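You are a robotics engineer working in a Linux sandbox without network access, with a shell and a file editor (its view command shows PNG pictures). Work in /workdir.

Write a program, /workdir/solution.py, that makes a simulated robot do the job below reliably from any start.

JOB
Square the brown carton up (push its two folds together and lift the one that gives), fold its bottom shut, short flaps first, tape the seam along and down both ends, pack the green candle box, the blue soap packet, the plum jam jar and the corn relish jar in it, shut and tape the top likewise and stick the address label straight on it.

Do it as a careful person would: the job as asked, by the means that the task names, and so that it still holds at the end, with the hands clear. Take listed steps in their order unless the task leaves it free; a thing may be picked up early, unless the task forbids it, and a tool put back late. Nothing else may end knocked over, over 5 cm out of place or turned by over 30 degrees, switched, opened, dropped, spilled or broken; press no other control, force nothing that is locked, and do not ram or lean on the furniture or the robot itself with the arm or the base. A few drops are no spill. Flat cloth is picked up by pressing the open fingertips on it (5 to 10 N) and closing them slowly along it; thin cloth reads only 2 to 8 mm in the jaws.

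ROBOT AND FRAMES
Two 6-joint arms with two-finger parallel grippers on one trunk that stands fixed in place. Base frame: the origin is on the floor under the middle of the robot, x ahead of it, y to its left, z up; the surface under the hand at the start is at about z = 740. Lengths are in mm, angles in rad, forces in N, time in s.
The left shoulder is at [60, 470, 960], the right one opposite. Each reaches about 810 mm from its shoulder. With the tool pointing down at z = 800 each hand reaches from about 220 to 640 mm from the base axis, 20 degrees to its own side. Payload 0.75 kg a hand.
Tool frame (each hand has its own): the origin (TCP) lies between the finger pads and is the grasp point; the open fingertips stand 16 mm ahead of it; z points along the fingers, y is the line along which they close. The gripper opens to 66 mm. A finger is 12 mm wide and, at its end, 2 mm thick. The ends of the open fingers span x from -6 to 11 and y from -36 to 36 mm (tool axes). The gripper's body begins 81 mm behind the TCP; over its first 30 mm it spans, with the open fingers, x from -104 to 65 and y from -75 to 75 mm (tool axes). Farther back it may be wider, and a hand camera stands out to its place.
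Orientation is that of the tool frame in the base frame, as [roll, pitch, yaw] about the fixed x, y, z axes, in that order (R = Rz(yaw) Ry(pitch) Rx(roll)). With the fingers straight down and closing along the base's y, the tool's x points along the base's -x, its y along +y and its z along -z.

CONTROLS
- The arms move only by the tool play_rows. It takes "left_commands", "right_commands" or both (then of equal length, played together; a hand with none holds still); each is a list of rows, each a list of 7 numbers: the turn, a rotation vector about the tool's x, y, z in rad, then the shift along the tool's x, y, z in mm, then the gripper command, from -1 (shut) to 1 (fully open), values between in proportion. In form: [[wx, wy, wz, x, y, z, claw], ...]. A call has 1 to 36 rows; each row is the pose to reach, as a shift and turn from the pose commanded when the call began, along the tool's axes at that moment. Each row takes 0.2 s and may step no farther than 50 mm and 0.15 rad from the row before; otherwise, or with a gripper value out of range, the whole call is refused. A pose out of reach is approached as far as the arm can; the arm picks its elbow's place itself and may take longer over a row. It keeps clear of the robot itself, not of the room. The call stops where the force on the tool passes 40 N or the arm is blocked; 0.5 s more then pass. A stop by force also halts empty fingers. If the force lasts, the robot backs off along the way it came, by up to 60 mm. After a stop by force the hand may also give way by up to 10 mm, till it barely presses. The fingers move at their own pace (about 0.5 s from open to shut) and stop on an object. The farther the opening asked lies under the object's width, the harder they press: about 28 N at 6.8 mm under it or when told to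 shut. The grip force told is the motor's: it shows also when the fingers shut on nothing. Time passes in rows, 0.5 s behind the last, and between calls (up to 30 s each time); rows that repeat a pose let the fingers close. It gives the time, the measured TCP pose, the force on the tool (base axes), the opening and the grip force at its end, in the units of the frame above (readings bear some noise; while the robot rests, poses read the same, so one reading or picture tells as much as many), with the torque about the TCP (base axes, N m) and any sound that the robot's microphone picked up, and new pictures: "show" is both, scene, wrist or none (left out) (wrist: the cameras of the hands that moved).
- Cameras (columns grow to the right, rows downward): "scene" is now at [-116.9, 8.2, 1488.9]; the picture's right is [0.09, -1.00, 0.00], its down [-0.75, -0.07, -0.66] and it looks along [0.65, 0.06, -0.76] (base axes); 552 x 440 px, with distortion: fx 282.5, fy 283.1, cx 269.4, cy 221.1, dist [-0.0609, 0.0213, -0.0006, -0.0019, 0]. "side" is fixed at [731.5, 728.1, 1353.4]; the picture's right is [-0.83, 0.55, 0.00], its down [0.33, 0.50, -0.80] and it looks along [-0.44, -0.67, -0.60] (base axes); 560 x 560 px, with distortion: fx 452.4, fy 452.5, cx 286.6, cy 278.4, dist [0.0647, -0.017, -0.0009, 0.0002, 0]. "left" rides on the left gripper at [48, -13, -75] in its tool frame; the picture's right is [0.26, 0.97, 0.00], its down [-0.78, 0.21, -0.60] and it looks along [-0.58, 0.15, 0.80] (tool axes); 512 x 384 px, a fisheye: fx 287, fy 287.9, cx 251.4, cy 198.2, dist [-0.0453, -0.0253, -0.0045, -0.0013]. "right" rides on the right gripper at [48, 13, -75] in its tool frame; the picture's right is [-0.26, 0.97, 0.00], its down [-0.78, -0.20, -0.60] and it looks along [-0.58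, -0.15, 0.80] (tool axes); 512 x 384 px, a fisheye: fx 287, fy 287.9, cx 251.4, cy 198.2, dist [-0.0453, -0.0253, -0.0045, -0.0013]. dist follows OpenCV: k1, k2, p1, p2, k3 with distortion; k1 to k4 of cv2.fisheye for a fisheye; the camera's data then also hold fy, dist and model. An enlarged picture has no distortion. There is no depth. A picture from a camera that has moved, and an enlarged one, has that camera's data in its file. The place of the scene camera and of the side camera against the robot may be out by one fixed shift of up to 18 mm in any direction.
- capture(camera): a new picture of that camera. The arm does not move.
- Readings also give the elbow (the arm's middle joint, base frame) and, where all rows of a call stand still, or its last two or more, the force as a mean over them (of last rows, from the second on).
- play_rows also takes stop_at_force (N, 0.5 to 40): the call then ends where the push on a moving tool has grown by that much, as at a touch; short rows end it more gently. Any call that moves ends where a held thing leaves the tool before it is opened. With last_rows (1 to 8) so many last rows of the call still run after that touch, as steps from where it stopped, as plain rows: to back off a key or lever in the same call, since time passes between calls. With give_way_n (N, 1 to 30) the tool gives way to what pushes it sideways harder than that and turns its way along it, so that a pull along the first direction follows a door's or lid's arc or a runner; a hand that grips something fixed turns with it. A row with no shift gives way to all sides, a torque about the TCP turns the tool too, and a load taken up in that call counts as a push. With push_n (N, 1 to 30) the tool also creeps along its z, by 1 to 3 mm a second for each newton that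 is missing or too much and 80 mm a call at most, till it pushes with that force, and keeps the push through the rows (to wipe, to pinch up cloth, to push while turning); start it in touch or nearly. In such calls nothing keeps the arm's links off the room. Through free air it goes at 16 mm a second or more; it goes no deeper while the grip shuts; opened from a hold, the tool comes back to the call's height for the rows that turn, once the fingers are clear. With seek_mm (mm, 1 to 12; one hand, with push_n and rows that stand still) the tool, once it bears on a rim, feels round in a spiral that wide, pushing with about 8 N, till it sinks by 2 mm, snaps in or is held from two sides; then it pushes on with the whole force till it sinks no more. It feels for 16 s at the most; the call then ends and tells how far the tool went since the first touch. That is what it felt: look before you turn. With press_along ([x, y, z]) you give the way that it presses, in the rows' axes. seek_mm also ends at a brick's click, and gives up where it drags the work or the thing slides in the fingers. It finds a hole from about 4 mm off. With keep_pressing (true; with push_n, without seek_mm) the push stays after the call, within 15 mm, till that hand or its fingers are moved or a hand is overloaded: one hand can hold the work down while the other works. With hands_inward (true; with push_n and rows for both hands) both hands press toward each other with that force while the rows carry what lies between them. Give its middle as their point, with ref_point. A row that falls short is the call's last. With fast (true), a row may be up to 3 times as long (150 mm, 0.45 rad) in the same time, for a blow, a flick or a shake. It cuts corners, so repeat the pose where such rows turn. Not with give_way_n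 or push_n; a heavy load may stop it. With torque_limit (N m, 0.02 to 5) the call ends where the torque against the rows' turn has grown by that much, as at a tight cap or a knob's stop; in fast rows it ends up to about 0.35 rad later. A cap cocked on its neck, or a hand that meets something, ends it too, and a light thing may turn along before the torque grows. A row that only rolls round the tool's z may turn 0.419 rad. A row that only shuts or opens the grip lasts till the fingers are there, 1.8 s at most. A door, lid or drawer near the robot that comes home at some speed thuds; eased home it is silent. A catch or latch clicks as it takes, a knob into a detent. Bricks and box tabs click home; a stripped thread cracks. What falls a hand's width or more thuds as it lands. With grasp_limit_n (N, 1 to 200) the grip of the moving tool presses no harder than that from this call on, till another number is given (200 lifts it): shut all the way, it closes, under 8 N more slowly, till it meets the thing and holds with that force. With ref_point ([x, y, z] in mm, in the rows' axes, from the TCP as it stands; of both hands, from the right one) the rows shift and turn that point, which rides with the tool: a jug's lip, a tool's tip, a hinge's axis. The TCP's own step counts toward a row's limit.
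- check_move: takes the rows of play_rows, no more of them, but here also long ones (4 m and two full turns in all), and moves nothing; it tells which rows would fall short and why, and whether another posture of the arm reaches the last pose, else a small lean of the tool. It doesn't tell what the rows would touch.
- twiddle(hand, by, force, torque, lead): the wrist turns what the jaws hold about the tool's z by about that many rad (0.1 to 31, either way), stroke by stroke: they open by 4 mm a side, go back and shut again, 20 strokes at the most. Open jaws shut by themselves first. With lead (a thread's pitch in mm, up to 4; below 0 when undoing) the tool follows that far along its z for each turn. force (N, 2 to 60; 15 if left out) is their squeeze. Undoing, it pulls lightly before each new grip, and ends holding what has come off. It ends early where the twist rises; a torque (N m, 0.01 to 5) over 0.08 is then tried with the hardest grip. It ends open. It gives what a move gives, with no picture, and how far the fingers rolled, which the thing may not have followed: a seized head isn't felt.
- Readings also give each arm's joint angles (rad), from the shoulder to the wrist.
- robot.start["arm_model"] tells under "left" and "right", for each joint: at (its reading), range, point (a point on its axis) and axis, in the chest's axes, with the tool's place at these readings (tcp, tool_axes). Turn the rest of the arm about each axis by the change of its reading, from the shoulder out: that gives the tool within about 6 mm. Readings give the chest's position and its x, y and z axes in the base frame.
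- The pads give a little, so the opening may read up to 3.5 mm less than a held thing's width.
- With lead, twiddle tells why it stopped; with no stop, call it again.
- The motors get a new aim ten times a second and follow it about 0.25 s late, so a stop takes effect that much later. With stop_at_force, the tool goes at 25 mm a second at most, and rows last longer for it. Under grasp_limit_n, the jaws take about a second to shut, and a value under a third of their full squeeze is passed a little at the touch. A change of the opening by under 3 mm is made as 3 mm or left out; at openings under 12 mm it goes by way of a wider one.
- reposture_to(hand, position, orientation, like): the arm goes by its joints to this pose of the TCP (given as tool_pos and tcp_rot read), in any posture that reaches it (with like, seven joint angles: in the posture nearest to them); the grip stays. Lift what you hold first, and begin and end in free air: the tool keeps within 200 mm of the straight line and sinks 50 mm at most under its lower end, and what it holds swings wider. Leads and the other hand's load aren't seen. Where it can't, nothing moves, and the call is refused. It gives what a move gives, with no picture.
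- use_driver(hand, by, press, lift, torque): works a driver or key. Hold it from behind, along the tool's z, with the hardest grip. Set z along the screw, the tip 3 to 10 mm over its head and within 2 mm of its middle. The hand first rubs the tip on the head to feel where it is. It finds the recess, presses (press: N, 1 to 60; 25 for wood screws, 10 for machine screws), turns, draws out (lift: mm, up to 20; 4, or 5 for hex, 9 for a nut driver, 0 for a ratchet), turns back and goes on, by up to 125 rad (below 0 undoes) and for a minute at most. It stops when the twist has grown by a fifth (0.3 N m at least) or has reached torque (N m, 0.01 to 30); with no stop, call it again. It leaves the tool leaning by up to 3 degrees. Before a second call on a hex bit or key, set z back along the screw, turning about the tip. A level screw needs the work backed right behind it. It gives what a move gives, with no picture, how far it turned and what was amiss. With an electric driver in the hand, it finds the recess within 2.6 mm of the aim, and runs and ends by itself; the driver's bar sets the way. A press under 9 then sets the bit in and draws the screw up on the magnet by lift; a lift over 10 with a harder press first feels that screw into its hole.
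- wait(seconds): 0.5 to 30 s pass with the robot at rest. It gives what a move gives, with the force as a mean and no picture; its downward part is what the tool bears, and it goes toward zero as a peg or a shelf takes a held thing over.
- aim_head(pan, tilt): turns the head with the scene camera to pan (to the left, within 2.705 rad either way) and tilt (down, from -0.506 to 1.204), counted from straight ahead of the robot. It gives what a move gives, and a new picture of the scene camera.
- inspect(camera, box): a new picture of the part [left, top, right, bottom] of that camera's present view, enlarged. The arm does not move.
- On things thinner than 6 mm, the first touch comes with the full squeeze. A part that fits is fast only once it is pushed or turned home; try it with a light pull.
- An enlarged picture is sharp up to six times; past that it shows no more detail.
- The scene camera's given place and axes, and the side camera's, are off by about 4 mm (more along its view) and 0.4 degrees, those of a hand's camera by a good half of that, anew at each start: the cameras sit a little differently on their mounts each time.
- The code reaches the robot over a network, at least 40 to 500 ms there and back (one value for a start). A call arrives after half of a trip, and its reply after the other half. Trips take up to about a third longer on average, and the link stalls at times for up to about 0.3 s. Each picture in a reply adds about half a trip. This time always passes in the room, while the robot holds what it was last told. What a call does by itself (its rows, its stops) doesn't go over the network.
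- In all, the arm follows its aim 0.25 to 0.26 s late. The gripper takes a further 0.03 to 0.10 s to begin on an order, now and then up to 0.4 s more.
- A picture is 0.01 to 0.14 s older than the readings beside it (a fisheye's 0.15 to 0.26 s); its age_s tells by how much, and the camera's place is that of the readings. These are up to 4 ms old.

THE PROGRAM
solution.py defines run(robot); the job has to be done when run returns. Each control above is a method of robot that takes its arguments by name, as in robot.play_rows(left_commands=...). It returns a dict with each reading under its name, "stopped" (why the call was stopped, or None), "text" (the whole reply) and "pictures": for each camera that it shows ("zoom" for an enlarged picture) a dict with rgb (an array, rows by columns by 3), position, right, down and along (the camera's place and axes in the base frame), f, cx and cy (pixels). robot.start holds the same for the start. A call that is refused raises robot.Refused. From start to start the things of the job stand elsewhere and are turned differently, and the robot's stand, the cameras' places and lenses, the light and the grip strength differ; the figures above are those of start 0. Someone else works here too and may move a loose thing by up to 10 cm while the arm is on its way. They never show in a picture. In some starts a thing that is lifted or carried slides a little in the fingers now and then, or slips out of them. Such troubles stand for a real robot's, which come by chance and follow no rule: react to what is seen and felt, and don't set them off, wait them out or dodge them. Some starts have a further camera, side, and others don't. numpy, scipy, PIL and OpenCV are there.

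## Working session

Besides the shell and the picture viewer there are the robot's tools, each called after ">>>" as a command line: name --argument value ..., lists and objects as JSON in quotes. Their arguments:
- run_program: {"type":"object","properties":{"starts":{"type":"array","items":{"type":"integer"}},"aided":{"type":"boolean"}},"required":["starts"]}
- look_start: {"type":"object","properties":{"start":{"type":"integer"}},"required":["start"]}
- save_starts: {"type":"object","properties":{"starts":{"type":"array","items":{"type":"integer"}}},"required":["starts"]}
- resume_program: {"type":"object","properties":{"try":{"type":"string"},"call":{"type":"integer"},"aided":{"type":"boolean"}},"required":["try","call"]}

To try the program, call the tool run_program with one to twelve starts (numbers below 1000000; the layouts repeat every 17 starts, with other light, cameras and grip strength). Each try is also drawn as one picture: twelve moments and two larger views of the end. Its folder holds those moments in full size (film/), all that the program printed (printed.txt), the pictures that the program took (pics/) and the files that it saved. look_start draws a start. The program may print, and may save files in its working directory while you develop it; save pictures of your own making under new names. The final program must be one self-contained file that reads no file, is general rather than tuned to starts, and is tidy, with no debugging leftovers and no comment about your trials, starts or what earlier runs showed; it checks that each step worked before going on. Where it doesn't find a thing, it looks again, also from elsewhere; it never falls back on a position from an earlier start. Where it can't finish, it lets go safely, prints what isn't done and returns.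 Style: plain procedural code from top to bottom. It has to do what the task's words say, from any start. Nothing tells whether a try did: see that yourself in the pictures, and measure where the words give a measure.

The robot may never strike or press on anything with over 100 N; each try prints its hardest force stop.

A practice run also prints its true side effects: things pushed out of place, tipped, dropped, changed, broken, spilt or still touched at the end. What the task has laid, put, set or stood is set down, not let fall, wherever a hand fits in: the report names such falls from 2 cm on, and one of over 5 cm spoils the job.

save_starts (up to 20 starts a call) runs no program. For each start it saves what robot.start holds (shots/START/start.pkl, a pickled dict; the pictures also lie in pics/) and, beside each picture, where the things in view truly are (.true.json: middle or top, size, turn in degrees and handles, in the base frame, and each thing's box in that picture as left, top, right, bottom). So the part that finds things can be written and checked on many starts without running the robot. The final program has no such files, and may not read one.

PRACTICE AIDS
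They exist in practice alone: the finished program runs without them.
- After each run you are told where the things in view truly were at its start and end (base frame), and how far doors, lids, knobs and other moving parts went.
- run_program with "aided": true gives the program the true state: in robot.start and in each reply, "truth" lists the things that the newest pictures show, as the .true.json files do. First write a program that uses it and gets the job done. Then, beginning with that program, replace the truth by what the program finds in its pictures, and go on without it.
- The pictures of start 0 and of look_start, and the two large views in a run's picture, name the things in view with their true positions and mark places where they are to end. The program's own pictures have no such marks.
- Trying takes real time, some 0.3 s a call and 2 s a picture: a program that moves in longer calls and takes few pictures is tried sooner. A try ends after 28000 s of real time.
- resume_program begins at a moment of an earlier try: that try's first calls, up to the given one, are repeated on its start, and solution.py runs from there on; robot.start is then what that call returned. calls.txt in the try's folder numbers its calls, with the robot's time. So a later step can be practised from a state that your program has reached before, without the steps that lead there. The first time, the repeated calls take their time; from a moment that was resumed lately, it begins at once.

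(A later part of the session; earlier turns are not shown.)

```bash
cd /workdir && for f in core model sight look1 work1 work2 work3 work4 work5 dev; do diff -u old/ctx29/$f.py $f.py; done
```

```text
--- old/ctx29/sight.py	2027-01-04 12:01:32.012902881 +0000
+++ sight.py	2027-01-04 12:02:59.123278017 +0000
@@ -247,8 +247,18 @@
                         lambda p: np.minimum(ramp(p['yellow'] - p['red'], 0.14, 0.3),
                                              ramp(abs(p['red'] - 0.18), 0.28, 0.18))),
 }
+# For a thing that can fall over: its turn and its middle's height then, points on its top, and how like that a pixel is.
+FALLS = {'red tape gun': (turn(X, 180), 27, drum(32, -8, 18, 24, 24), LOOKS['red tape gun'][2]),
+         'plum jam jar': (turn(Y, 90), 25, drum(0, 0, 17, 29, 29), lambda p: ramp(p['red'], 0.7, 0.9) * (p['light'] > 0.4)),
+         'corn relish jar': (turn(Y, 90), 25, drum(0, 0, 17, 29, 29), lambda p: ramp(abs(p['yellow'] - 0.55), 0.22, 0.16))}
 
 
-def thing_parts(name, x):
+def thing_frame(name, x):
     """x: the middle's place on the table and the yaw."""
-    return [part @ about_z(np.radians(x[2])).T + [x[0], x[1], TABLE + LOOKS[name][1]] for part in LOOKS[name][0]]
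+    fall, height = FALLS[name][:2] if WORLD['fallen'].get(name) else (np.eye(3), LOOKS[name][1])
+    return np.array([x[0], x[1], TABLE + height]), about_z(np.radians(x[2])) @ fall
+
+
+def thing_parts(name, x):
+    centre, R = thing_frame(name, x)
+    return [part @ R.T + centre for part in LOOKS[name][0]]
--- old/ctx29/look1.py	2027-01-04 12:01:32.012941291 +0000
+++ look1.py	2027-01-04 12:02:59.123432247 +0000
@@ -177,7 +177,7 @@
 
 
 def set_thing(name, x):
-    centre, R = np.array([x[0], x[1], TABLE + LOOKS[name][1]]), turn(Z, x[2])
+    centre, R = thing_frame(name, x)
     WORLD['things'][name] = centre, x[2]
     if name == 'address label':
         WORLD['blocks']['feeder'] = block(centre + R @ [0, 14, -37], [120, 142, 78], R)
@@ -187,6 +187,10 @@
         WORLD['blocks'][name] = block(centre, GOODS.get(name, (307, 125, 58)), R)
 
 
+def is_round(name):
+    return 'jar' in name and not WORLD['fallen'].get(name)
+
+
 def find(picture, name, place, yaws, reach):
     """Look for a thing round a place in a picture, note it if it is there, and say how well it matches."""
     likeness = LOOKS[name][2](picture)
@@ -197,7 +201,7 @@
     if name in GOODS and WORLD['box']['state'] != 'lying':
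         signs = np.maximum(signs, silhouette(picture, carton_parts(WORLD['box']['state'], carton_guess())) - 1)
     x, match, _ = locate(picture, signs, lambda x: thing_parts(name, x), [(*place[:2], yaw) for yaw in yaws],
-                         [30, 30, 0.1 if 'jar' in name else 15], reach)
+                         [30, 30, 0.1 if is_round(name) else 15], reach)
     saw_thing(name, x, match)
     if name == 'address label':
         match -= 0.3  # the bare feeder has white on it too
@@ -209,7 +213,7 @@
 def turns_of(name, yaw):
     if name == 'red tape gun':
         return range(-266, 90, 16)
-    return [0] if 'jar' in name else yaw + np.arange(-80, 81, 16) / (1 if name in GOODS else 1.6)
+    return [0] if is_round(name) else yaw + np.arange(-80, 81, 16) / (1 if name in GOODS else 1.6)
 
 
 def look_for(names, place, half, yaw=0):
@@ -218,6 +222,7 @@
             name, WORLD['things'].get(name, (place, yaw))[1]), (1.2 + 0.45 * number) * half) <= 0.3]
         if not names:
             return
+    WORLD['lost'] = names[0] if names[0] in WORLD['things'] else None
     raise Trouble(f'the {names[0]} is not to be seen')
 
 
@@ -225,7 +230,37 @@
     look_for([name], WORLD['things'][name][0], 260 if name == 'red tape gun' else 180)
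 
 
+def look_how_it_lies(name):
+    """Find a thing that may have fallen over; from above, the hand's camera tells where its top is."""
+    def found(picture, fallen, reach):
+        WORLD['fallen'][name] = fallen
+        return find(picture, name, WORLD['things'][name][0], turns_of(name, 0), reach) > 0.3
+
+    def top_seen(picture, yaw):
+        centre, R = thing_frame(name, [*WORLD['things'][name][0][:2], yaw])
+        return sample(FALLS[name][3](picture), project(picture, centre + FALLS[name][2] @ R.T)[None]).mean()
+
+    for view in views_of(WORLD['things'][name][0], 300, True):
+        if found(view, False, 400) or found(view, True, 400):
+            centre = WORLD['things'][name][0]
+            above = view_from_hand('left', centre, (centre - shoulder('left')) * [1, 1, 0] / 2500 - Z, 260)
+            if found(above, False, 90) and top_seen(above, WORLD['things'][name][1]) > 0.6:
+                log('   top', top_seen(above, WORLD['things'][name][1]))
+                return
+            log('   top', top_seen(above, WORLD['things'][name][1]))
+            if found(above, True, 90):
+                centre, yaw = WORLD['things'][name]
+                log('   ends', top_seen(above, yaw), top_seen(above, yaw + 180))
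+                if name in GOODS and top_seen(above, yaw + 180) > top_seen(above, yaw):
+                    set_thing(name, [*centre[:2], yaw + 180])
+                return
+    raise Trouble(f'the {name} is not to be seen')
+
+
 def look_at_goods():
+    if WORLD['lost'] in FALLS:
+        look_how_it_lies(WORLD['lost'])
+    WORLD['lost'] = None
     names = [name for name in ('red tape gun', *GOODS) if name in WORLD['blocks']]
     places = np.array([WORLD['things'][name][0] for name in names])
     if names:
@@ -250,7 +285,7 @@
 
 def survey():
     """Find everything on the table."""
-    WORLD.update(blocks={}, things={})
+    WORLD.update(blocks={}, things={}, lost=None)
     CASTS.clear()
     park(*HANDS)
     view = develop(LINK['robot'].aim_head(pan=0.0, tilt=0.9), 'scene')
--- old/ctx29/work2.py	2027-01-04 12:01:32.013009391 +0000
+++ work2.py	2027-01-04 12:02:59.123738657 +0000
@@ -6,6 +6,7 @@
 SEAM = np.linspace(-108, 108, 16)
 ROLLER = np.array([141, -50.5, 0])
 GRIP = np.array([-55, -17, -4.0])
+HANDLE_END = np.array([-125, -17, -2.0])
 HELD = (turn(Y, 14) @ np.diag([1.0, -1, -1])).T  # the gun's axes in those of the tool
 RAISINGS = [(toward, draw) for toward in (-119, -102) for draw in (0.7, 0.3)]
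 WAY_TO_NEAR_END = [(40, 170, 50, 85), (-120, 120, 50, 90), (-155, 20, 30, 90)]
@@ -72,28 +73,66 @@
     raise Trouble(f'the {name} cannot be gripped')
 
 
-def straighten_gun():
-    """A gun that has slipped out of the fingers is slid back to its place by the handle."""
-    def sliding_keys(cant, pitch, flip):
-        ends = [np.append(*lying) for lying in (WORLD['things']['red tape gun'], WORLD['gun home'])]
-        keys = [(x[:3] + turn(Z, x[3]) @ GRIP, gun_axes(x[3], 0, cant) @ leaning(X, pitch, flip), 0)
-                for x in np.linspace(*ends, 10)]
-        return [shifted(keys[0], 60 * Z, 54), shifted(keys[0], 0, 54), *keys]
+def leave_gun(place, yaw):
+    set_thing('red tape gun', [*place[:2], yaw])
+    let_go(54)
+    nudge('left', 80 * Z)
+    park('left')
+    look_at_goods()
+
+
+def slide_gun(place, yaw):
+    def keys(cant, pitch, flip):
+        ends = [(*centre[:2], turned) for centre, turned in (WORLD['things']['red tape gun'], (place, yaw))]
+        way = [(centre + G @ GRIP, gun_axes(yaw_of(G @ X), 0, cant) @ leaning(X, pitch, flip), 0)
+               for centre, G in (thing_frame('red tape gun', x) for x in np.linspace(*ends, 10))]
+        return [shifted(way[0], 60 * Z, 54), shifted(way[0], 0, 54), *way]
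 
     def options():
-        return [sliding_keys(cant, pitch, flip) for cant in (0, 15) for pitch in (0, 15, -15) for flip in (1, -1)]
+        return [keys(cant, pitch, flip) for cant in (0, 15, -15) for pitch in (0, 15, -15) for flip in (1, -1)]
+
+    move('left', *grip('red tape gun', options, 22, ('carton', 'arm'))[3:], step=10, bend=4.5)
+    leave_gun(place, yaw)
+
 
-    for _ in range(3):
+def hanging_keys(centre, G, flip):
+    """Pinched at the end of its handle, where it swivels in the jaws, the gun is drawn up till it hangs."""
+    return [(centre + G @ (HANDLE_END + along * X) + up * Z, leaning(G @ X, lean, flip), 0)
+            for along, up, lean in ((0, 0, 15), (10, 70, 25), (35, 135, 25), (75, 190, 25), (125, 230, 22),
+                                    (175, 255, 12), (175, 305, 0))]
+
+
+def turn_gun_over(place, yaw):
+    """A gun that lies on its other side is hung up in the hand and laid down the other way."""
+    def keys(flip, spin):
+        centre, _, G = WORLD['blocks']['red tape gun']
+        up, down = hanging_keys(centre, G, flip), hanging_keys(place, turn(Z, yaw), -flip)[::-1]
+        spin += (yaw - yaw_of(G @ X) - spin) % 360 - 180
+        over = [(blend(up[-1], down[0], t)[0], turn(Z, t * spin) @ up[-1][1], 0) for t in (0.25, 0.5, 0.75)]
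+        return [shifted(up[0], 60 * Z, 54), shifted(up[0], 0, 54), *up[1:], *over, *down]
+
+    way = grip('red tape gun', lambda: [keys(flip, spin) for spin in (90, -90) for flip in (1, -1)], 22)
+    move('left', *way[2:8], step=12, bend=4.5); see_gun()
+    move('left', *way[8:12], step=12, bend=4.5); see_gun()
+    move('left', *way[12:14], step=12, bend=4.5); see_gun()
+    move('left', *way[14:], step=12, bend=4.5); see_gun()
+    WORLD['lost'] = 'red tape gun'
+    leave_gun(place, yaw)
+
+
+def straighten_gun():
+    """A gun that has slipped out of the fingers is slid back to its place, and turned over within easy reach."""
+    for _ in range(5):
         centre, yaw = WORLD['things']['red tape gun']
         home, home_yaw = WORLD.get('gun home', (centre, yaw))
-        if abs(yaw - home_yaw) < 22 and np.linalg.norm(centre - home) < 42:
+        if WORLD['fallen'].get('red tape gun'):
+            near = np.array([min(home[0], 480), max(home[1], 440), home[2]])
+            slide_gun(near, home_yaw + 180 * round((yaw - home_yaw) / 180))
+            turn_gun_over(near, home_yaw)
+        elif abs(yaw - home_yaw) > 22 or np.linalg.norm(centre - home) > 42:
+            slide_gun(home, home_yaw)
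+        else:
             return
-        move('left', *grip('red tape gun', options, 22, ('carton', 'arm'))[3:], step=10, bend=4.5)
-        set_thing('red tape gun', [*home[:2], home_yaw])
-        let_go(54)
-        nudge('left', 80 * Z)
-        park('left')
-        look_at_goods()
 
 
 def take_gun():
--- old/ctx29/work3.py	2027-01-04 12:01:32.013025511 +0000
+++ work3.py	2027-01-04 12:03:15.490452623 +0000
@@ -131,11 +131,59 @@
 
 
 def grips_on(name, pitch):
-    yaws = range(0, 360, 30) if 'jar' in name else WORLD['things'][name][1] + np.array([0, 180])
+    yaws = range(0, 360, 30) if is_round(name) else WORLD['things'][name][1] + np.array([0, 180])
     return [grip_on(name, yaw, pitch) for yaw in yaws]
 
 
+def righting_options(centre, yaw):
+    """The hand takes a lying jar from the side of its lid, and leans over to the other side with it."""
+    def keys(pitch, swing, flip):
+        way = [(centre + up * Z, leaning(heading(yaw + share * swing), 90 * share - pitch, flip), 0)
+               for share, up in ((0, 2), (0, 25), (0.25, 35), (0.5, 40), (0.75, 40), (1, 35), (1, 7))]
+        ends = [shifted(key, -65 * key[1][:, 2], OPEN) for key in (way[0], way[-1])]
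+        return [ends[0], shifted(way[0], 0, OPEN), *way[1:], ends[1]]
+
+    return [keys(pitch, swing, flip) for pitch in (45, 32) for swing in (0, 60, -60, 120, -120) for flip in (1, -1)]
+
+
+def roomy_place(name):
+    """The nearest place and yaw from which a lying jar can be stood up."""
+    centre, yaw = WORLD['things'][name]
+    for shift in sorted(((x, y, 0) for x in range(-70, 211, 70) for y in range(-120, 121, 60)), key=np.linalg.norm):
+        if min(distance_to_block(centre + shift, other) for key, other in WORLD['blocks'].items() if key != name) > 50:
+            for swing in (0, 60, -60, 120, -120):
+                if rate('left', righting_options(centre + shift, yaw + swing), ('arm', name))[0] > (31 if any(shift) else 25):
+                    return np.array(shift), swing
+    raise Trouble(f'there is no room to stand the {name} up')
+
+
+def stand_jar_up(name):
+    """Where the hand has no room to lean, the jar is only laid elsewhere at first."""
+    def carrying_options():
+        ends = [(k, (k[0] + shift, turn(Z, swing) @ k[1], 0)) for pitch in (0, 15, -15) for k in grips_on(name, pitch)]
+        return [[shifted(a, 70 * Z), a, shifted(a, 85 * Z, 0), shifted(b, 85 * Z), b, shifted(b, 70 * Z, OPEN)]
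+                for a, b in ends]
+
+    shift, swing = roomy_place(name)
+    log('   option: room', shift, swing)
+    keys = grip(name, carrying_options if shift.any() or swing else lambda: righting_options(*WORLD['things'][name]),
+                GOODS[name][1])
+    move('left', *keys[2:-2], step=12); see_gun(name)
+    lower_to(keys[-2]); see_gun(name)
+    let_go(OPEN)
+    WORLD['lost'] = name
+    move('left', keys[-1], step=12)
+    park('left')
+    look_at_goods()
+
+
 def take(name, options):
+    for _ in range(4):
+        if not WORLD['fallen'].get(name):
+            break
+        stand_jar_up(name)
+    else:
+        raise Trouble(f'the {name} does not stay upright')
     keys = grip(name, options, GOODS[name][1])
     position, R, _ = keys[1]
     centre, half, turned = WORLD['blocks'].pop(name)
--- old/ctx29/work5.py	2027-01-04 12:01:32.013071661 +0000
+++ work5.py	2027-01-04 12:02:59.123132307 +0000
@@ -16,7 +16,7 @@
 
 def set_down():
     """Put what the left hand holds back where it was taken."""
-    if not WORLD['held'] or gap('left') < 12:
+    if ARM['left']['load'] is None or gap('left') < 12:
         return
     name, keys = WORLD['held']
     if name in GOODS:
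@@ -33,7 +33,8 @@
 def give_up_load():
     """What cannot be put back is lowered until something bears it."""
     if WORLD['held']:
-        name, WORLD['held'], ARM['left']['load'] = WORLD['held'][0], None, None
+        name, ARM['left']['load'] = WORLD['held'][0], None
+        WORLD.update(held=None, lost=name)
         set_thing(name, [*WORLD['things'][name][0][:2], WORLD['things'][name][1]])
         if gap('left') > 12:
             feel({'left': -Z}, 400, 5)
@@ -134,7 +135,7 @@
 
 def run(robot):
     connect(robot)
-    WORLD.update(blocks={}, things={}, held=None, label=None, taped=None)
+    WORLD.update(blocks={}, things={}, fallen={}, lost=None, held=None, label=None, taped=None)
     for done, steps in enumerate(JOB.values()):
         try:
             for step in steps:
--- old/ctx29/dev.py	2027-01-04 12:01:32.013084871 +0000
+++ dev.py	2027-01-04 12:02:59.122962876 +0000
@@ -77,7 +77,7 @@
     (side_zoom if side else zoom)(WORLD['blocks']['carton'][0], 290); t = true_carton()
     if t: log(f'   true {t[0][:2].round()} yaw {yaw_of(t[1]):.0f} wall {t[2]:.0f}', t[3])
 def run(robot):
-    LINK['calls'] = globals().get('CALLS', 0); connect(Counting(robot)); WORLD.update(blocks={}, things={}, held=None, label=None, taped=None, doubts=[])
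+    LINK['calls'] = globals().get('CALLS', 0); connect(Counting(robot)); WORLD.update(blocks={}, things={}, fallen={}, lost=None, held=None, label=None, taped=None, doubts=[])
     if not DRY and 'side' in robot.start.get('pictures', {}): WORLD['side'] = {k: v for k, v in develop(robot.start, 'side').items() if k in ('position', 'f', 'middle', 'axes')}
     if 'SAVED' in globals():
         a, w, e = pickle.loads(base64.b64decode(SAVED)); ARM.update(a); WORLD.update(w); ERRORS.update(e); CASTS.update(w.get('casts', {}))
@@ -114,6 +114,9 @@
     if DRY: return
     for t in LINK['robot'].capture(camera='left').get('truth', []):
         if t['name'] in GOODS and t['name'] not in WORLD['blocks']: log('   in', t['name'], where(np.array(t['centre'])).round(), round(wrap(t['yaw'] - yaw_of(WORLD['box']['u']), 180)), t['tilt'])
+def see_gun(name='red tape gun'):
+    note('gun'); zoom(pose('left')[0] * [1, 1, 0] + 850 * Z, 280); t = {t['name']: t for t in LINK['last_truth']}.get(name)
+    if t: log('   true', name, {k: t.get(k) for k in ('centre', 'yaw', 'tilt', 'foot_top_z', 'handles')}, 'tcp', pose('left')[0])
 FAULTS = set()
 def fault(tag):
     if tag in FAULTS: FAULTS.remove(tag); raise Trouble('made-up fault ' + tag)
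```

```bash
cd /workdir && cat work5.py && cat exp.py && sed -n 1,200p work2.py
```

```text
# ------------------------------------------------------------ the whole job

def draw_gun_clear():
    """Flaps that no tape holds yet spring up, so from the near end the gun goes round the carton."""
    position, R = pose('left')
    (a, b, c), (u, n) = where(position + R @ WORLD['hold'][0]), box_axes()
    if where(position)[0] < -100 and b < 100:
        roll(on_near_wall(-152, min(c, 30)), *WAY_TO_NEAR_END[::-1], step=15)
    else:
        nudge('left', (c < 3 and a > 110) * max(0, 150 - a) * u)
        nudge('left', (a > 130) * max(0, 130 - b) * n)
        nudge('left', max(0, 50 - c) * Z)


def set_down():
    """Put what the left hand holds back where it was taken."""
    if ARM['left']['load'] is None or gap('left') < 12:
        return
    name, keys = WORLD['held']
    if name in GOODS:
        nudge('left', max(0, keys[1][0][2] + 200 - aim('left')[0][2]) * Z)
        travel('left', choose('left', [keys[:2]])[1], 0)
        lower_to(shifted(keys[1], Z, 0))
        let_go(keys[1][2])
    else:
        draw_gun_clear()
        put_gun_back()
    set_thing(name, [*WORLD['things'][name][0][:2], WORLD['things'][name][1]])


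def give_up_load():
    """What cannot be put back is lowered until something bears it."""
    if WORLD['held']:
        name, ARM['left']['load'] = WORLD['held'][0], None
        WORLD.update(held=None, lost=name)
        set_thing(name, [*WORLD['things'][name][0][:2], WORLD['things'][name][1]])
        if gap('left') > 12:
            feel({'left': -Z}, 400, 5)


def back_off(hand):
    if aim(hand)[2] == 0 and gap(hand) > 1:
        jaws(hand, min(OPEN, gap(hand) + 25))
    withdraw(hand, 30, step=10)
    nudge(hand, 50 * Z, step=15)


def stand_back():
    """After a mishap, put the load back, stop pressing, let go of all but the label and take the hands clear."""
    do_if_possible((set_down,))
    ease(*HANDS)
    if WORLD['label']:
        do_if_possible((back_off, 'left'), (raise_label,), (park, 'left'))
    else:
        do_if_possible((back_off, 'right'), (set_down,), (set_down,), (give_up_load,), (back_off, 'left'),
                       (park, 'right'), (park, 'left'))


def look_again():
    """Find the carton, in any of the states that a mishap may have left it in, and the loose things."""
    yaws = range(-45, 46, 15)
    set_box(**likeliest(zoom(WORLD['blocks']['carton'][0], 400), [{}, *WORLD['doubts']], yaws))
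    look_at_carton(yaws, reach=200, hands_free=True)
    if WORLD['taped'] != 'upright':
        look_at_goods()


def attempt(step, *arguments):
    """Each step can be begun again from what the cameras show."""
    WORLD['doubts'] = []
    for mishaps in range(6):
        try:
            if mishaps and 'station' in WORLD:
                look_again()
                if WORLD['box']['state'] != 'lying' and min(WORLD['box']['folds']) > 30 and not WORLD['label']:
                    do_if_possible((push_into_place,))
            return step(*arguments)
        except Exception as trouble:
            print(f'{step.__name__}: {trouble}'); log_trouble(trouble)
            stand_back()
    raise Trouble('given up')


def seal():
    """Shut the long flaps and tape them, unless that is done; tape over what is left bare."""
    if WORLD['taped'] != WORLD['box']['state']:
        if WORLD['box']['folds'][0] < 0:
            shut_top()
        else:
            fold_long_flaps()
        tape_seam()
    for passes in range(3):
        bare = bare_places()
        if not bare.any():
            return
        if bare.mean() > 0.6:
            WORLD['taped'] = None
        if passes == 2 or not WORLD['taped']:
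            raise Trouble('the tape does not cover the seam and both ends')
        look_at_goods()
        do_if_possible((push_into_place,))
        hold_taped_seam()
        tape_seam()


def check_gun():
    look_at_goods()
    straighten_gun()


def turn_top_up():
    if bottom_is_up():
        set_box(state='standing', folds=[90, 92, 90, 92])
        clear_goods()
        if yaw_of(WORLD['box']['u']) > 39:
            turn_to(STATION_YAW)
        turn_over()
        if bottom_is_up():
            raise Trouble('the carton has not turned over')
    set_box(state='upright', folds=[0, 0, 0, 0])
    look_at_carton()


JOB = {'finding the things': [(survey,), (calibrate,)],
       'squaring the carton up': [(open_carton,)],
       'shutting and taping the bottom': [(fold_bottom_short_flaps,), (turn_for_taping,), (seal,), (check_gun,)],
       'turning the carton over': [(turn_top_up,), (turn_for_taping,), (spread_flaps,)],
       **{f'packing the {name}': [(pack, name)] for name in PLACES},
       'shutting and taping the top': [(seal,)],
       'sticking the label on': [(lay_label,), (let_label_go,), (press_label,)],
       'putting the tape gun back': [(check_gun,)]}


def run(robot):
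    connect(robot)
    WORLD.update(blocks={}, things={}, fallen={}, lost=None, held=None, label=None, taped=None)
    for done, steps in enumerate(JOB.values()):
        try:
            for step in steps:
                attempt(*step)
        except Trouble:
            if WORLD['label']:
                do_if_possible((feel, {'right': -Z}, 210, 5), (let_label_go,))
            print('Not done:', ', '.join(list(JOB)[done:]))
            return
    print('The carton is packed, taped and labelled.')
def finish(): LINK['robot'].aim_head(pan=2.0, tilt=0)
_find = find
def find(picture, name, *a):
    if WORLD['lost'] == name or WORLD['fallen'].get(name):
        if LINK.get('kept') is not picture:
            LINK['kept'] = picture
            with open('fall.pkl', 'ab') as f: pickle.dump((LINK['calls'], name, picture, {k: v for k, v in WORLD.items() if k != 'side'}, LINK['last_truth']), f)
        t = {t['name']: t for t in LINK['last_truth']}.get(name)
        log('   as fallen' if WORLD['fallen'].get(name) else '   as usual', t and {k: t.get(k) for k in ('centre', 'yaw', 'tilt')})
    return _find(picture, name, *a)
def tip_jar(name, yaws):
    def options():
        out = []
        for yaw in yaws:
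            for k in righting_options(WORLD['things'][name][0] - 8 * Z, yaw):
                out.append([k[-1], shifted(k[-2], 0, OPEN), *k[-3:1:-1], shifted(k[1], 0, 0), k[0]])
        return out
    keys = grip(name, options, 50); move('left', *keys[2:-2], step=12); lower_to(keys[-2]); let_go(OPEN)
    WORLD['lost'] = name; move('left', keys[-1], step=12); park('left')
def mend(name):
    look_at_goods(); keys = take(name, lambda: [[shifted(k, 70 * Z), k] for k in grips_on(name, 0)])
    set_thing(name, [*WORLD['things'][name][0][:2], 0]); let_go(OPEN); nudge('left', 80 * Z); park('left')
def flip_gun(more):
    home, yaw = WORLD['gun home'] = WORLD['things']['red tape gun']; near = np.array([min(home[0], 480), max(home[1], 440), home[2]])
    slide_gun(near, yaw); turn_gun_over(near, yaw + more)
def safely(f, *a):
    try: f(*a)
    except Exception as e: log_trouble(e); stand_back()
def test_jars():
    for name, yaws in (('plum jam jar', (60, 130, -20, -100)), ('corn relish jar', (-120, -50, 20, 100))):
        log('== tip', name); safely(tip_jar, name, yaws); log('== mend', name); safely(mend, name)
def test_gun():
    log('== flip'); safely(flip_gun, 170 if WORLD['things']['red tape gun'][1] < -88 else 15); log('== mend'); safely(check_gun)


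# ------------------------------------------------------------------- taping
# Gun axes: x runs from the handle to the nose, y toward the roll, z up while it lies.

SEAM = np.linspace(-108, 108, 16)
ROLLER = np.array([141, -50.5, 0])
GRIP = np.array([-55, -17, -4.0])
HANDLE_END = np.array([-125, -17, -2.0])
HELD = (turn(Y, 14) @ np.diag([1.0, -1, -1])).T  # the gun's axes in those of the tool
RAISINGS = [(toward, draw) for toward in (-119, -102) for draw in (0.7, 0.3)]
WAY_TO_NEAR_END = [(40, 170, 50, 85), (-120, 120, 50, 90), (-155, 20, 30, 90)]
GUN_BALLS = np.array([(141, -50, -14, 14), (141, -50, 14, 14), (110, -35, 0, 30), (32, 8, 0, 58),
                      (-35, -15, -5, 26), (-90, -17, 0, 16), (-140, -17, 0, 16)], float)
GUN_HULL = np.array([centre + radius * heading(yaw) + z * Z for yaw in range(0, 360, 15)
                     for centre, radius, zs in ((ROLLER, 12, (-28, 26)), ([32, 8, 0], 54, (-24, 24))) for z in zs]
                    + [(-35, -35, -29), (-35, 10, -29)])


def gun_axes(yaw, dip, roll):
    return turn(Z, yaw) @ turn(Y, dip) @ turn(X, roll)


def gun_key(roller, G):
    """The key that brings the held gun's roller to a point and its axes to G."""
    offset, held = WORLD['hold']
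    R = G @ held.T
    return roller - R @ offset, R, 0


def taping_key(a, b, c, dip, twist=0, swing=0):
    """The gun leans against the way the wrist gives; it also gives in the jaws like a spring, which twist winds up."""
    u = WORLD['box']['u']
    position, R, opening = gun_key(at(a, b, c), turn(u, 2) @ gun_axes(yaw_of(-u) + swing, dip, 90))
    return position, R @ turn(Z, twist), opening


def raising_keys(centre, yaw, toward, draw):
    """The gun is too heavy to lift lying flat, so it is turned upright with its nose on the table.

    Where it lies far out or points outward, the hand is canted to reach it.
    """
    lying = gun_axes(yaw, 0, 0)
    reach = np.linalg.norm((centre + lying @ GRIP - shoulder('left'))[:2])
    cant = np.clip(max((reach - 525) / 3.6, (yaw + 76) / 3), 0, 22)
    keys = []
    for dip, roll, share, height in ((0, cant, 0, -cant / 3), (10, 1.5 * cant, 0, 0), (25, 10 + 1.3 * cant, 0, 0),
                                     (42, 28 + cant, 0.15, 0), (60, 42 + cant / 2, 0.4, 0), (74, 60, 0.7, 35),
                                     (80, 90, 1, 90)):
        G = gun_axes(yaw + share * (toward - yaw), dip, roll)
        nose = centre + lying @ (ROLLER + draw * (1 - cosd(dip)) * (GRIP - ROLLER))
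        nose[2] = TABLE + height - ((GUN_HULL - ROLLER) @ G.T)[:, 2].min()
        keys.append(gun_key(nose, G))
    return keys + [shifted(keys[-1], 30 * Z), gun_key(nose + 110 * Z, gun_axes(-130, 82, 90))]


def grip(name, options, width, skip=('arm',)):
    """Shut the left jaws on a thing by the best of the lists of keys, whose second key is the grip."""
    for _ in range(4):
        keys = approach({'left': options}, lambda: look_from_hand(name), (*skip, name))['left']
        try:
            move('left', keys[1], step=15)
            if lag('left', -Z) < 8:
                jaws('left', 0)
            if aim('left')[2] == 0 and abs(gap('left') - width) < 7:
                WORLD['held'] = name, keys
                return keys
        except Trouble as trouble:
            print(trouble)
        move('left', shifted(aim('left'), 0, OPEN), shifted(aim('left'), 0, OPEN), keys[0])
        park('left')
        look_at_goods()
    raise Trouble(f'the {name} cannot be gripped')


def leave_gun(place, yaw):
    set_thing('red tape gun', [*place[:2], yaw])
    let_go(54)
    nudge('left', 80 * Z)
    park('left')
    look_at_goods()


def slide_gun(place, yaw):
    def keys(cant, pitch, flip):
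        ends = [(*centre[:2], turned) for centre, turned in (WORLD['things']['red tape gun'], (place, yaw))]
        way = [(centre + G @ GRIP, gun_axes(yaw_of(G @ X), 0, cant) @ leaning(X, pitch, flip), 0)
               for centre, G in (thing_frame('red tape gun', x) for x in np.linspace(*ends, 10))]
        return [shifted(way[0], 60 * Z, 54), shifted(way[0], 0, 54), *way]

    def options():
        return [keys(cant, pitch, flip) for cant in (0, 15, -15) for pitch in (0, 15, -15) for flip in (1, -1)]

    move('left', *grip('red tape gun', options, 22, ('carton', 'arm'))[3:], step=10, bend=4.5)
    leave_gun(place, yaw)


def hanging_keys(centre, G, flip):
    """Pinched at the end of its handle, where it swivels in the jaws, the gun is drawn up till it hangs."""
    return [(centre + G @ (HANDLE_END + along * X) + up * Z, leaning(G @ X, lean, flip), 0)
            for along, up, lean in ((0, 0, 15), (10, 70, 25), (35, 135, 25), (75, 190, 25), (125, 230, 22),
                                    (175, 255, 12), (175, 305, 0))]


def turn_gun_over(place, yaw):
    """A gun that lies on its other side is hung up in the hand and laid down the other way."""
    def keys(flip, spin):
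        centre, _, G = WORLD['blocks']['red tape gun']
        up, down = hanging_keys(centre, G, flip), hanging_keys(place, turn(Z, yaw), -flip)[::-1]
        spin += (yaw - yaw_of(G @ X) - spin) % 360 - 180
        over = [(blend(up[-1], down[0], t)[0], turn(Z, t * spin) @ up[-1][1], 0) for t in (0.25, 0.5, 0.75)]
        return [shifted(up[0], 60 * Z, 54), shifted(up[0], 0, 54), *up[1:], *over, *down]

    way = grip('red tape gun', lambda: [keys(flip, spin) for spin in (90, -90) for flip in (1, -1)], 22)
    move('left', *way[2:8], step=12, bend=4.5); see_gun()
    move('left', *way[8:12], step=12, bend=4.5); see_gun()
    move('left', *way[12:14], step=12, bend=4.5); see_gun()
    move('left', *way[14:], step=12, bend=4.5); see_gun()
    WORLD['lost'] = 'red tape gun'
    leave_gun(place, yaw)


def straighten_gun():
    """A gun that has slipped out of the fingers is slid back to its place, and turned over within easy reach."""
    for _ in range(5):
        centre, yaw = WORLD['things']['red tape gun']
        home, home_yaw = WORLD.get('gun home', (centre, yaw))
        if WORLD['fallen'].get('red tape gun'):
            near = np.array([min(home[0], 480), max(home[1], 440), home[2]])
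            slide_gun(near, home_yaw + 180 * round((yaw - home_yaw) / 180))
            turn_gun_over(near, home_yaw)
        elif abs(yaw - home_yaw) > 22 or np.linalg.norm(centre - home) > 42:
            slide_gun(home, home_yaw)
        else:
            return


def take_gun():
    """A gun that lies at the end of the arm's reach is later laid down a little nearer."""
    def options():
        taping = [taping_key(0, 150, 60, 85), taping_key(-160, 0, 0, 92), taping_key(150, 0, -35, 0)]
        return [[shifted(up[0], 60 * Z, 54), shifted(up[0], 0, 54), *up, *taping]
                for up in (raising_keys(*WORLD['things']['red tape gun'], *way) for way in RAISINGS)]

    straighten_gun()
    WORLD['hold'] = HELD @ (ROLLER - GRIP), HELD
    keys = grip('red tape gun', options, 22, ('carton', 'arm'))
    ARM['left']['load'] = np.c_[(GUN_BALLS[:, :3] - GRIP) @ HELD.T, GUN_BALLS[:, 3]]
    del WORLD['blocks']['red tape gun']
    centre, yaw = WORLD['things']['red tape gun']
    out = (centre - shoulder('left')) * [1, 1, 0]
    WORLD.setdefault('gun home', (centre - unit(out) * np.clip(np.linalg.norm(out) - 550, 5, 22), yaw))
    move('left', *keys[3:9], step=15, bend=4.5)
    move('left', *keys[9:11], step=25, bend=4.5)
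    note('gun up')


def pried():
    """The angle by which the gun's handle has levered the jaws open."""
    return np.interp(gap('left'), [22, 23, 24.6, 26.9, 30.1], [0, 5, 11, 18, 26])


def look_at_held_gun():
    """See how the gun hangs in the hand, where it can slip and swing; say how well it matches."""
    (position, R), (offset, held) = pose('left'), WORLD['hold']
    parts = [*LOOKS['red tape gun'][0][:2], slab((32, -50, -24), (125, -40, 24))]
    if gap('left') < 12:
        raise Trouble('the tape gun is not in the hand')

    def model(x):
        return [position + (x[:3] + (part - GRIP) @ (spin(x[3:]) @ HELD).T) @ R.T for part in parts]

    def fit_from(guess):
        return fit(picture, signs, model, [*guess[:5], pried()], [5, 4, 6, 3, 8, 3], (40, 30, 20, 12, 8, 5, 4, 4))

    picture = zoom(position + R @ (offset - held @ ROLLER), 210)
    signs = evidence(picture, LOOKS['red tape gun'][2](picture))
    last = np.r_[offset - held @ (ROLLER - GRIP), np.degrees(rotvec(held @ HELD.T))]
    x, _, match = fit_from(last - np.clip(last / 2, -5, 5))
    slipped = max((fit_from([slide, 0, out, 0, swing]) for slide in (0, 25, 50) for out in (0, 25)
                   for swing in (-40, -20, 0, 20)), key=lambda found: found[2] - np.linalg.norm(found[0][:3]) / 300)
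    if match < 0.36 or slipped[2] > match + 0.17:
        x, _, match = slipped
    held = spin(x[3:]) @ HELD
    saw_held(x, match, held)
    if match > 0.36:
        WORLD['hold'] = x[:3] + held @ (ROLLER - GRIP), held
    return match


def roll(*places, step=8):
    keys = [taping_key(*place) for place in places]
    check('left', keys)
    LINK['heard'] = ''
    move('left', *keys, step=step, bend=4.5)
    log('   roller', where(pose('left')[0] + pose('left')[1] @ WORLD['hold'][0]).round(), 'lag', [round(lag('left', d)) for d in (*box_axes(), Z)], 'F', [round(push('left', d)) for d in (*box_axes(), Z)], round(gap('left'),1), LINK['heard'][-40:])
    return LINK['heard']


def aim_gun(*place):
```

```bash
cd /workdir && sed -n 1,264p sight.py
```

```text
# ------------------------------------------------------------------- seeing
# A thing is modelled as convex parts, each an array of corners, and its outline is fitted to
# an evidence map: 1 where a picture has the thing's colour, -1 where not, 0 where it may be hidden.

CASTS = {}


def project(picture, points):
    d = (points - picture['position']) @ picture['axes']
    return picture['middle'] + picture['f'] * d[..., :2] / np.maximum(d[..., 2:], 20)


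def on_plane(picture, pixels, height):
    flat = (np.asarray(pixels, float) - picture['middle']) / picture['f']
    rays = flat @ picture['axes'][:, :2].T + picture['axes'][:, 2]
    return picture['position'] + rays * (height - picture['position'][2]) / rays[..., 2:]


def colour_cast(red, yellow):
    """Card is redder than the table by a fixed step; how far it is off its usual colour is the camera's doing."""
    hue = red - yellow / 3
    card = max(np.arange(0.02, 0.28, 0.01), key=lambda c: np.prod([np.mean(abs(hue - h) < 0.025) for h in (c, c - 0.1)]))
    return np.median(np.c_[red, yellow][abs(hue - card) < 0.03], 0) - [0.255, 0.345]


def develop(reply, camera):
    """Free a picture of distortion and colour cast, and split it into redness, yellowness and brightness."""
    raw = reply['pictures'][camera]
    rgb, f, middle = np.asarray(raw['rgb']), raw['f'], np.array([raw['cx'], raw['cy']])
    if raw.get('model') == 'fisheye':
        lens = np.array([[f, 0, middle[0]], [0, raw['fy'], middle[1]], [0, 0, 1.0]])
        f, middle = 260.0, np.array([340.0, 240.0])
        plain = np.array([[f, 0, middle[0]], [0, f, middle[1]], [0, 0, 1.0]])
        rgb = cv2.fisheye.undistortImage(rgb, lens, np.array(raw['dist'], float), None, plain, (680, 480))
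    red, green, blue = cv2.split(np.log(cv2.GaussianBlur(rgb.astype(np.float32), (0, 0), 0.8) + 4))
    red, yellow, light = red - green, green - blue, np.exp(np.maximum(np.maximum(red, green), blue))
    light /= np.percentile(light, 90)
    if camera not in CASTS:
        CASTS[camera] = colour_cast(red[light > 0.5], yellow[light > 0.5]).astype(np.float32)
    return {'position': np.array(raw['position'], float), 'f': f, 'middle': middle,
            'axes': np.c_[raw['right'], raw['down'], raw['along']], 'rgb': rgb, 'size': np.array(red.shape[::-1]),
            'red': red - CASTS[camera][0], 'yellow': yellow - CASTS[camera][1], 'light': light}


def ramp(value, zero, one):
    return np.clip((value - zero) / (one - zero), 0, 1).astype(np.float32)


def evidence(picture, likeness):
    """What is dark or colourful, and unlike the thing, may be in front of it."""
    red, yellow, light = picture['red'], picture['yellow'], picture['light']
    hidden = (light < np.where(yellow < 0.13, 0.52, 0.33)) | (abs(red - 0.18) > 0.24) | (yellow > 0.58)
    hidden = cv2.morphologyEx((hidden & (likeness < 0.5)).astype(np.uint8), cv2.MORPH_OPEN, np.ones((5, 5)))
    return ((2 * likeness - 1) * (1 - cv2.dilate(hidden, np.ones((5, 5))))).astype(np.float32)


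def sample(image, pixels):
    return cv2.remap(image, pixels.astype(np.float32), None, cv2.INTER_LINEAR)


def outline(picture, parts):
    """Points on the parts' joint outline, as weights on their corners, and its outward normals."""
    hulls, first = [], 0
    for part in parts:
        hulls.append(first + cv2.convexHull(project(picture, part).astype(np.float32), returnPoints=False)[:, 0])
        first += len(part)
    corners = np.vstack(parts)
    pixels = project(picture, corners)
    start, end = np.concatenate(hulls), np.concatenate([np.roll(h, -1) for h in hulls])
    along = pixels[end] - pixels[start]
    length = np.linalg.norm(along, axis=1) + 1e-6
    total = np.cumsum(np.minimum(length, 600))
    marks = np.arange(2, total[-1], 4)
    edge = np.searchsorted(total, marks)
    share = ((total[edge] - marks) / np.minimum(length, 600)[edge])[:, None]
    weights = np.eye(first)[start[edge]] * share + np.eye(first)[end[edge]] * (1 - share)
    normals = (along[:, ::-1] * [1, -1] / length[:, None])[edge]
    beside = project(picture, weights @ corners)[:, None] + normals[:, None] * [[2.5], [5], [8]]
    outer = sample(1 - silhouette(picture, parts), beside).min(1) > 0.9
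    return weights[outer], normals[outer]


def find_edges(signs, pixels, normals, reach):
    """How far along each normal the thing's edge lies, and how clear it is.

    An edge against what may hide the thing counts only where it lies outside the outline.
    """
    offsets = np.arange(-reach - 4, reach + 4.1, 0.5)
    sums = np.cumsum(sample(signs, pixels[:, None] + normals[:, None] * offsets[:, None]), 1)
    inside, outside = (sums[:, 8:-8] - sums[:, :-16]) / 8, (sums[:, 16:] - sums[:, 8:-8]) / 8
    offsets = offsets[8:-8] - 0.25
    filled = sums[:, 8:-8] - sums[:, [sums.shape[1] // 2]] > 1.4 * offsets
    clear = np.minimum(inside, 0.6 * (filled & (offsets > -1)) - outside)
    best = np.argmax((inside - outside) * (clear > 0.25) - 0.3 * abs(offsets) / reach, 1)
    return offsets[best], ramp(clear[np.arange(len(best)), best], 0.25, 0.6)


def fit(picture, signs, model, guess, spread, reaches=(24, 16, 10, 6, 4, 4)):
    """Fit model(x) to the evidence, with x about guess give or take spread.

    Returns x, its inverse covariance and the share of the outline in view that lies on an edge.
    """
    guess, spread = np.array(guess, float), np.array(spread, float)
    x, certainty, match = guess, np.eye(len(guess)), 0
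    for reach in reaches:
        weights, normals = outline(picture, model(x))
        if len(weights) < 8:
            return guess, np.diag(spread**-2), 0
        pixels, *moved = (project(picture, weights @ np.vstack(model(x + d)))
                          for d in (0, *np.diag(spread / 100)))
        slopes = 100 * np.sum((moved - pixels) * normals, -1).T
        miss, clear = find_edges(signs, pixels, normals, reach)
        step = np.zeros(len(x))
        for width in (reach / 2, reach / 3, reach / 5, reach / 5):
            trust = clear / (1 + ((miss - slopes @ step) / width)**2)**2 / 6
            certainty = slopes.T * trust @ slopes + np.eye(len(x))
            step = np.linalg.solve(certainty, slopes.T * trust @ miss + (guess - x) / spread)
        x = x + step * spread
        in_view = abs(sample(signs, pixels[:, None] + normals[:, None] * [[-3], [3]])).min(1) > 0
        match = np.sum(in_view * clear * (abs(miss - slopes @ step) < 2.5)) / (in_view.sum() + 8)
    return x, certainty / np.outer(spread, spread), match


def silhouette(picture, parts, scale=1.0):
    image = np.zeros([int(n * scale) for n in picture['red'].shape], np.float32)
    for part in parts:
        pixels = np.round(((project(picture, part) + 0.5) * scale - 0.5) * 8).astype(np.int32)
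        cv2.fillConvexPoly(image, cv2.convexHull(pixels), 1, shift=3)
    return image


def locate(picture, signs, model, guesses, spread, reach):
    """Slide each guess over the table by up to reach, then fit the best ones; x begins with the place.

    Returns x, the share of the outline that matches, and marks that grow with the area that does.
    """
    small = cv2.resize(signs, [n // 4 for n in signs.shape[::-1]], interpolation=cv2.INTER_AREA)

    def slide(x, reach):
        parts = model(x)
        centre = np.vstack(parts).mean(0)
        pad = int(min(80, reach * picture['f'] / np.linalg.norm(centre - picture['position']) / 4))
        shape = silhouette(picture, parts, 0.25)
        scores = cv2.matchTemplate(np.pad(small, pad), 1.6 * shape - 0.6 * cv2.dilate(shape, np.ones((5, 5))),
                                   cv2.TM_CCORR)
        _, score, _, best = cv2.minMaxLoc(scores)
        shift = on_plane(picture, project(picture, centre) + 4 * (np.array(best) - pad), centre[2]) - centre
        return score, np.r_[x[:2] + shift[:2], x[2:]]

    slid = sorted((slide(np.array(x, float), reach) for x in guesses), key=lambda s: -s[0])
    fits = [fit(picture, signs, model, slide(x, reach / 4)[1], spread, (16, 10, 6, 4, 4)) for _, x in slid[:3]]
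    return max(((x, match, slide(x, 0)[0] * (3 + match)) for x, _, match in fits), key=lambda f: f[2])


# ------------------------------------------------------ what things look like

CUBE = np.array([(i, j, k) for i in (0, 1) for j in (0, 1) for k in (0, 1)], float)


def carton_parts(state, x):
    """x: middle, yaw, the walls' angle, then the folds of the upper and of the lower flaps.

    The flaps are counted front, far, back, near.
    """
    u, wall = heading(x[3]), x[4]
    if state == 'lying':
        frame, height = np.c_[u, -Z, np.cross(Z, u)], CARD + SHORT / 2 * sind(wall)
    else:
        frame, height = np.c_[u, np.cross(Z, u), Z], RIM[state] - TABLE - HIGH / 2
    corners = [LONG / 2 * i * X + SHORT / 2 * j * heading(wall) for i, j in ((-1, 1), (1, 1), (1, -1), (-1, -1))]
    parts = []
    for i, corner in enumerate(corners):
        side = corners[(i + 1) % 4] - corner
        along = unit(side)
        out, crease = np.array([-along[1], along[0], 0]), HIGH / 2 + 1 - 4 * (i % 2)
        parts.append(corner - crease * Z + CUBE @ [side, CARD * out, 2 * crease * Z])
        for up, fold in ((Z, x[5 + i]), (-Z, x[9 + i])):
            flap, face = up * cosd(fold) - out * sind(fold), out * cosd(fold) + up * sind(fold)
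            parts.append(corner + CARD * along + crease * up + CARD / 2 * (out - face)
                         + CUBE @ [side - 2 * CARD * along, CARD * face, FLAP * flap])
    return list(np.array(parts) @ frame.T + x[:3] + height * Z)


def slab(low, high):
    return low + CUBE * np.subtract(high, low)


def drum(x, y, radius, low, high):
    return np.array([(x + radius * cosd(a), y + radius * sind(a), z) for a in range(0, 360, 15) for z in (low, high)])


def like_card(p):
    """Card is redder than the table, in sun and shade; by how much depends on the camera."""
    hue = p['red'] - p['yellow'] / 3
    plain = hue[(abs(p['yellow'] - 0.33) < 0.17) & (abs(p['red'] - 0.22) < 0.19) & (p['light'] > 0.33)]
    table, card = 0.045, 0.165
    for _ in range(4):
        table, card = (np.median(np.append(plain[abs(plain - c) < 0.05], c)) for c in (table, card))
    step = max(card - table, 0.08)
    return (ramp(hue, table + 0.2 * step, table + 0.8 * step) * (p['red'] > table + 0.09)
            * (hue < card + 0.13) * (p['yellow'] < 0.6) * (p['light'] > 0.3))


def like_flat_card(p):
    """Lit evenly, card can be told from the table's wooden rim, which is yellower."""
    likeness, yellow = like_card(p), cv2.blur(p['yellow'], (3, 3))
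    usual = np.median(np.append(yellow[likeness > 0.9], 0.35))
    return likeness * ramp(yellow, usual + 0.08, usual + 0.04)


def like_red(p):
    return ramp(p['red'] - p['yellow'] / 2, 0.3, 0.55)


def like_tape(p):
    """Tape is orange, or pink where it glares."""
    orange = np.minimum(ramp(p['yellow'], 0.45, 0.7), ramp(p['red'], 0.25, 0.42))
    return np.maximum(orange, ramp(cv2.blur(p['red'] - p['yellow'] / 3, (3, 3)), 0.15, 0.19) * (p['light'] > 0.5))


def like_paper(p):
    white = np.minimum(ramp(p['yellow'], 0.2, 0.11), ramp(p['light'], 0.35, 0.65))
    return cv2.morphologyEx(white, cv2.MORPH_CLOSE, np.ones((7, 7)))


def like_leaflet(p):
    palest = np.percentile(p['yellow'][p['light'] > np.median(p['light'])], 10)
    pale = ramp(cv2.blur(p['yellow'], (3, 3)), palest + 0.07, palest + 0.02) * (p['light'] > 0.45)
    return cv2.morphologyEx(pale, cv2.MORPH_CLOSE, np.ones((5, 5)))


# For each thing: its parts about its middle, the middle's height, and how like it a pixel is.
LOOKS = {
    'red tape gun': ([slab((-153, -28, -17), (-30, -6, 13)), drum(32, 8, 54, -24, 24), drum(141, -50.5, 12, -24, 16)],
                     29, lambda p: np.maximum(like_red(p), like_tape(p))),
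    'leaflet': ([slab((-164, -210, -1), (164, 210, 1)) @ turn(Y, -54).T], 133, like_leaflet),
    'address label': ([slab((-38, -57, 0), (38, 57, 0.3))], 75, like_paper),
    'green candle box': ([slab((-50, -20, -20), (50, 20, 20))], 20,
                         lambda p: np.minimum(ramp(p['red'], 0.05, -0.2), ramp(p['yellow'], -0.2, -0.05))),
    'blue soap packet': ([slab((-35, -22.5, -15), (35, 22.5, 15))], 15,
                         lambda p: np.minimum(ramp(p['red'], 0.05, -0.2), ramp(p['yellow'], 0.05, -0.15))),
    'plum jam jar': ([drum(0, 0, 25, 23, 33.5), drum(0, 0, 24.5, -29, 20)], 33.5,
                     lambda p: ramp(p['red'] - p['yellow'] / 2, 0.14, 0.36)),
    'corn relish jar': ([drum(0, 0, 25, 23, 33.5), drum(0, 0, 24.5, -29, 20)], 33.5,
                        lambda p: np.minimum(ramp(p['yellow'] - p['red'], 0.14, 0.3),
                                             ramp(abs(p['red'] - 0.18), 0.28, 0.18))),
}
# For a thing that can fall over: its turn and its middle's height then, points on its top, and how like that a pixel is.
FALLS = {'red tape gun': (turn(X, 180), 27, drum(32, -8, 18, 24, 24), LOOKS['red tape gun'][2]),
         'plum jam jar': (turn(Y, 90), 25, drum(0, 0, 17, 29, 29), lambda p: ramp(p['red'], 0.7, 0.9) * (p['light'] > 0.4)),
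         'corn relish jar': (turn(Y, 90), 25, drum(0, 0, 17, 29, 29), lambda p: ramp(abs(p['yellow'] - 0.55), 0.22, 0.16))}


def thing_frame(name, x):
    """x: the middle's place on the table and the yaw."""
    fall, height = FALLS[name][:2] if WORLD['fallen'].get(name) else (np.eye(3), LOOKS[name][1])
    return np.array([x[0], x[1], TABLE + height]), about_z(np.radians(x[2])) @ fall


def thing_parts(name, x):
    centre, R = thing_frame(name, x)
    return [part @ R.T + centre for part in LOOKS[name][0]]
```

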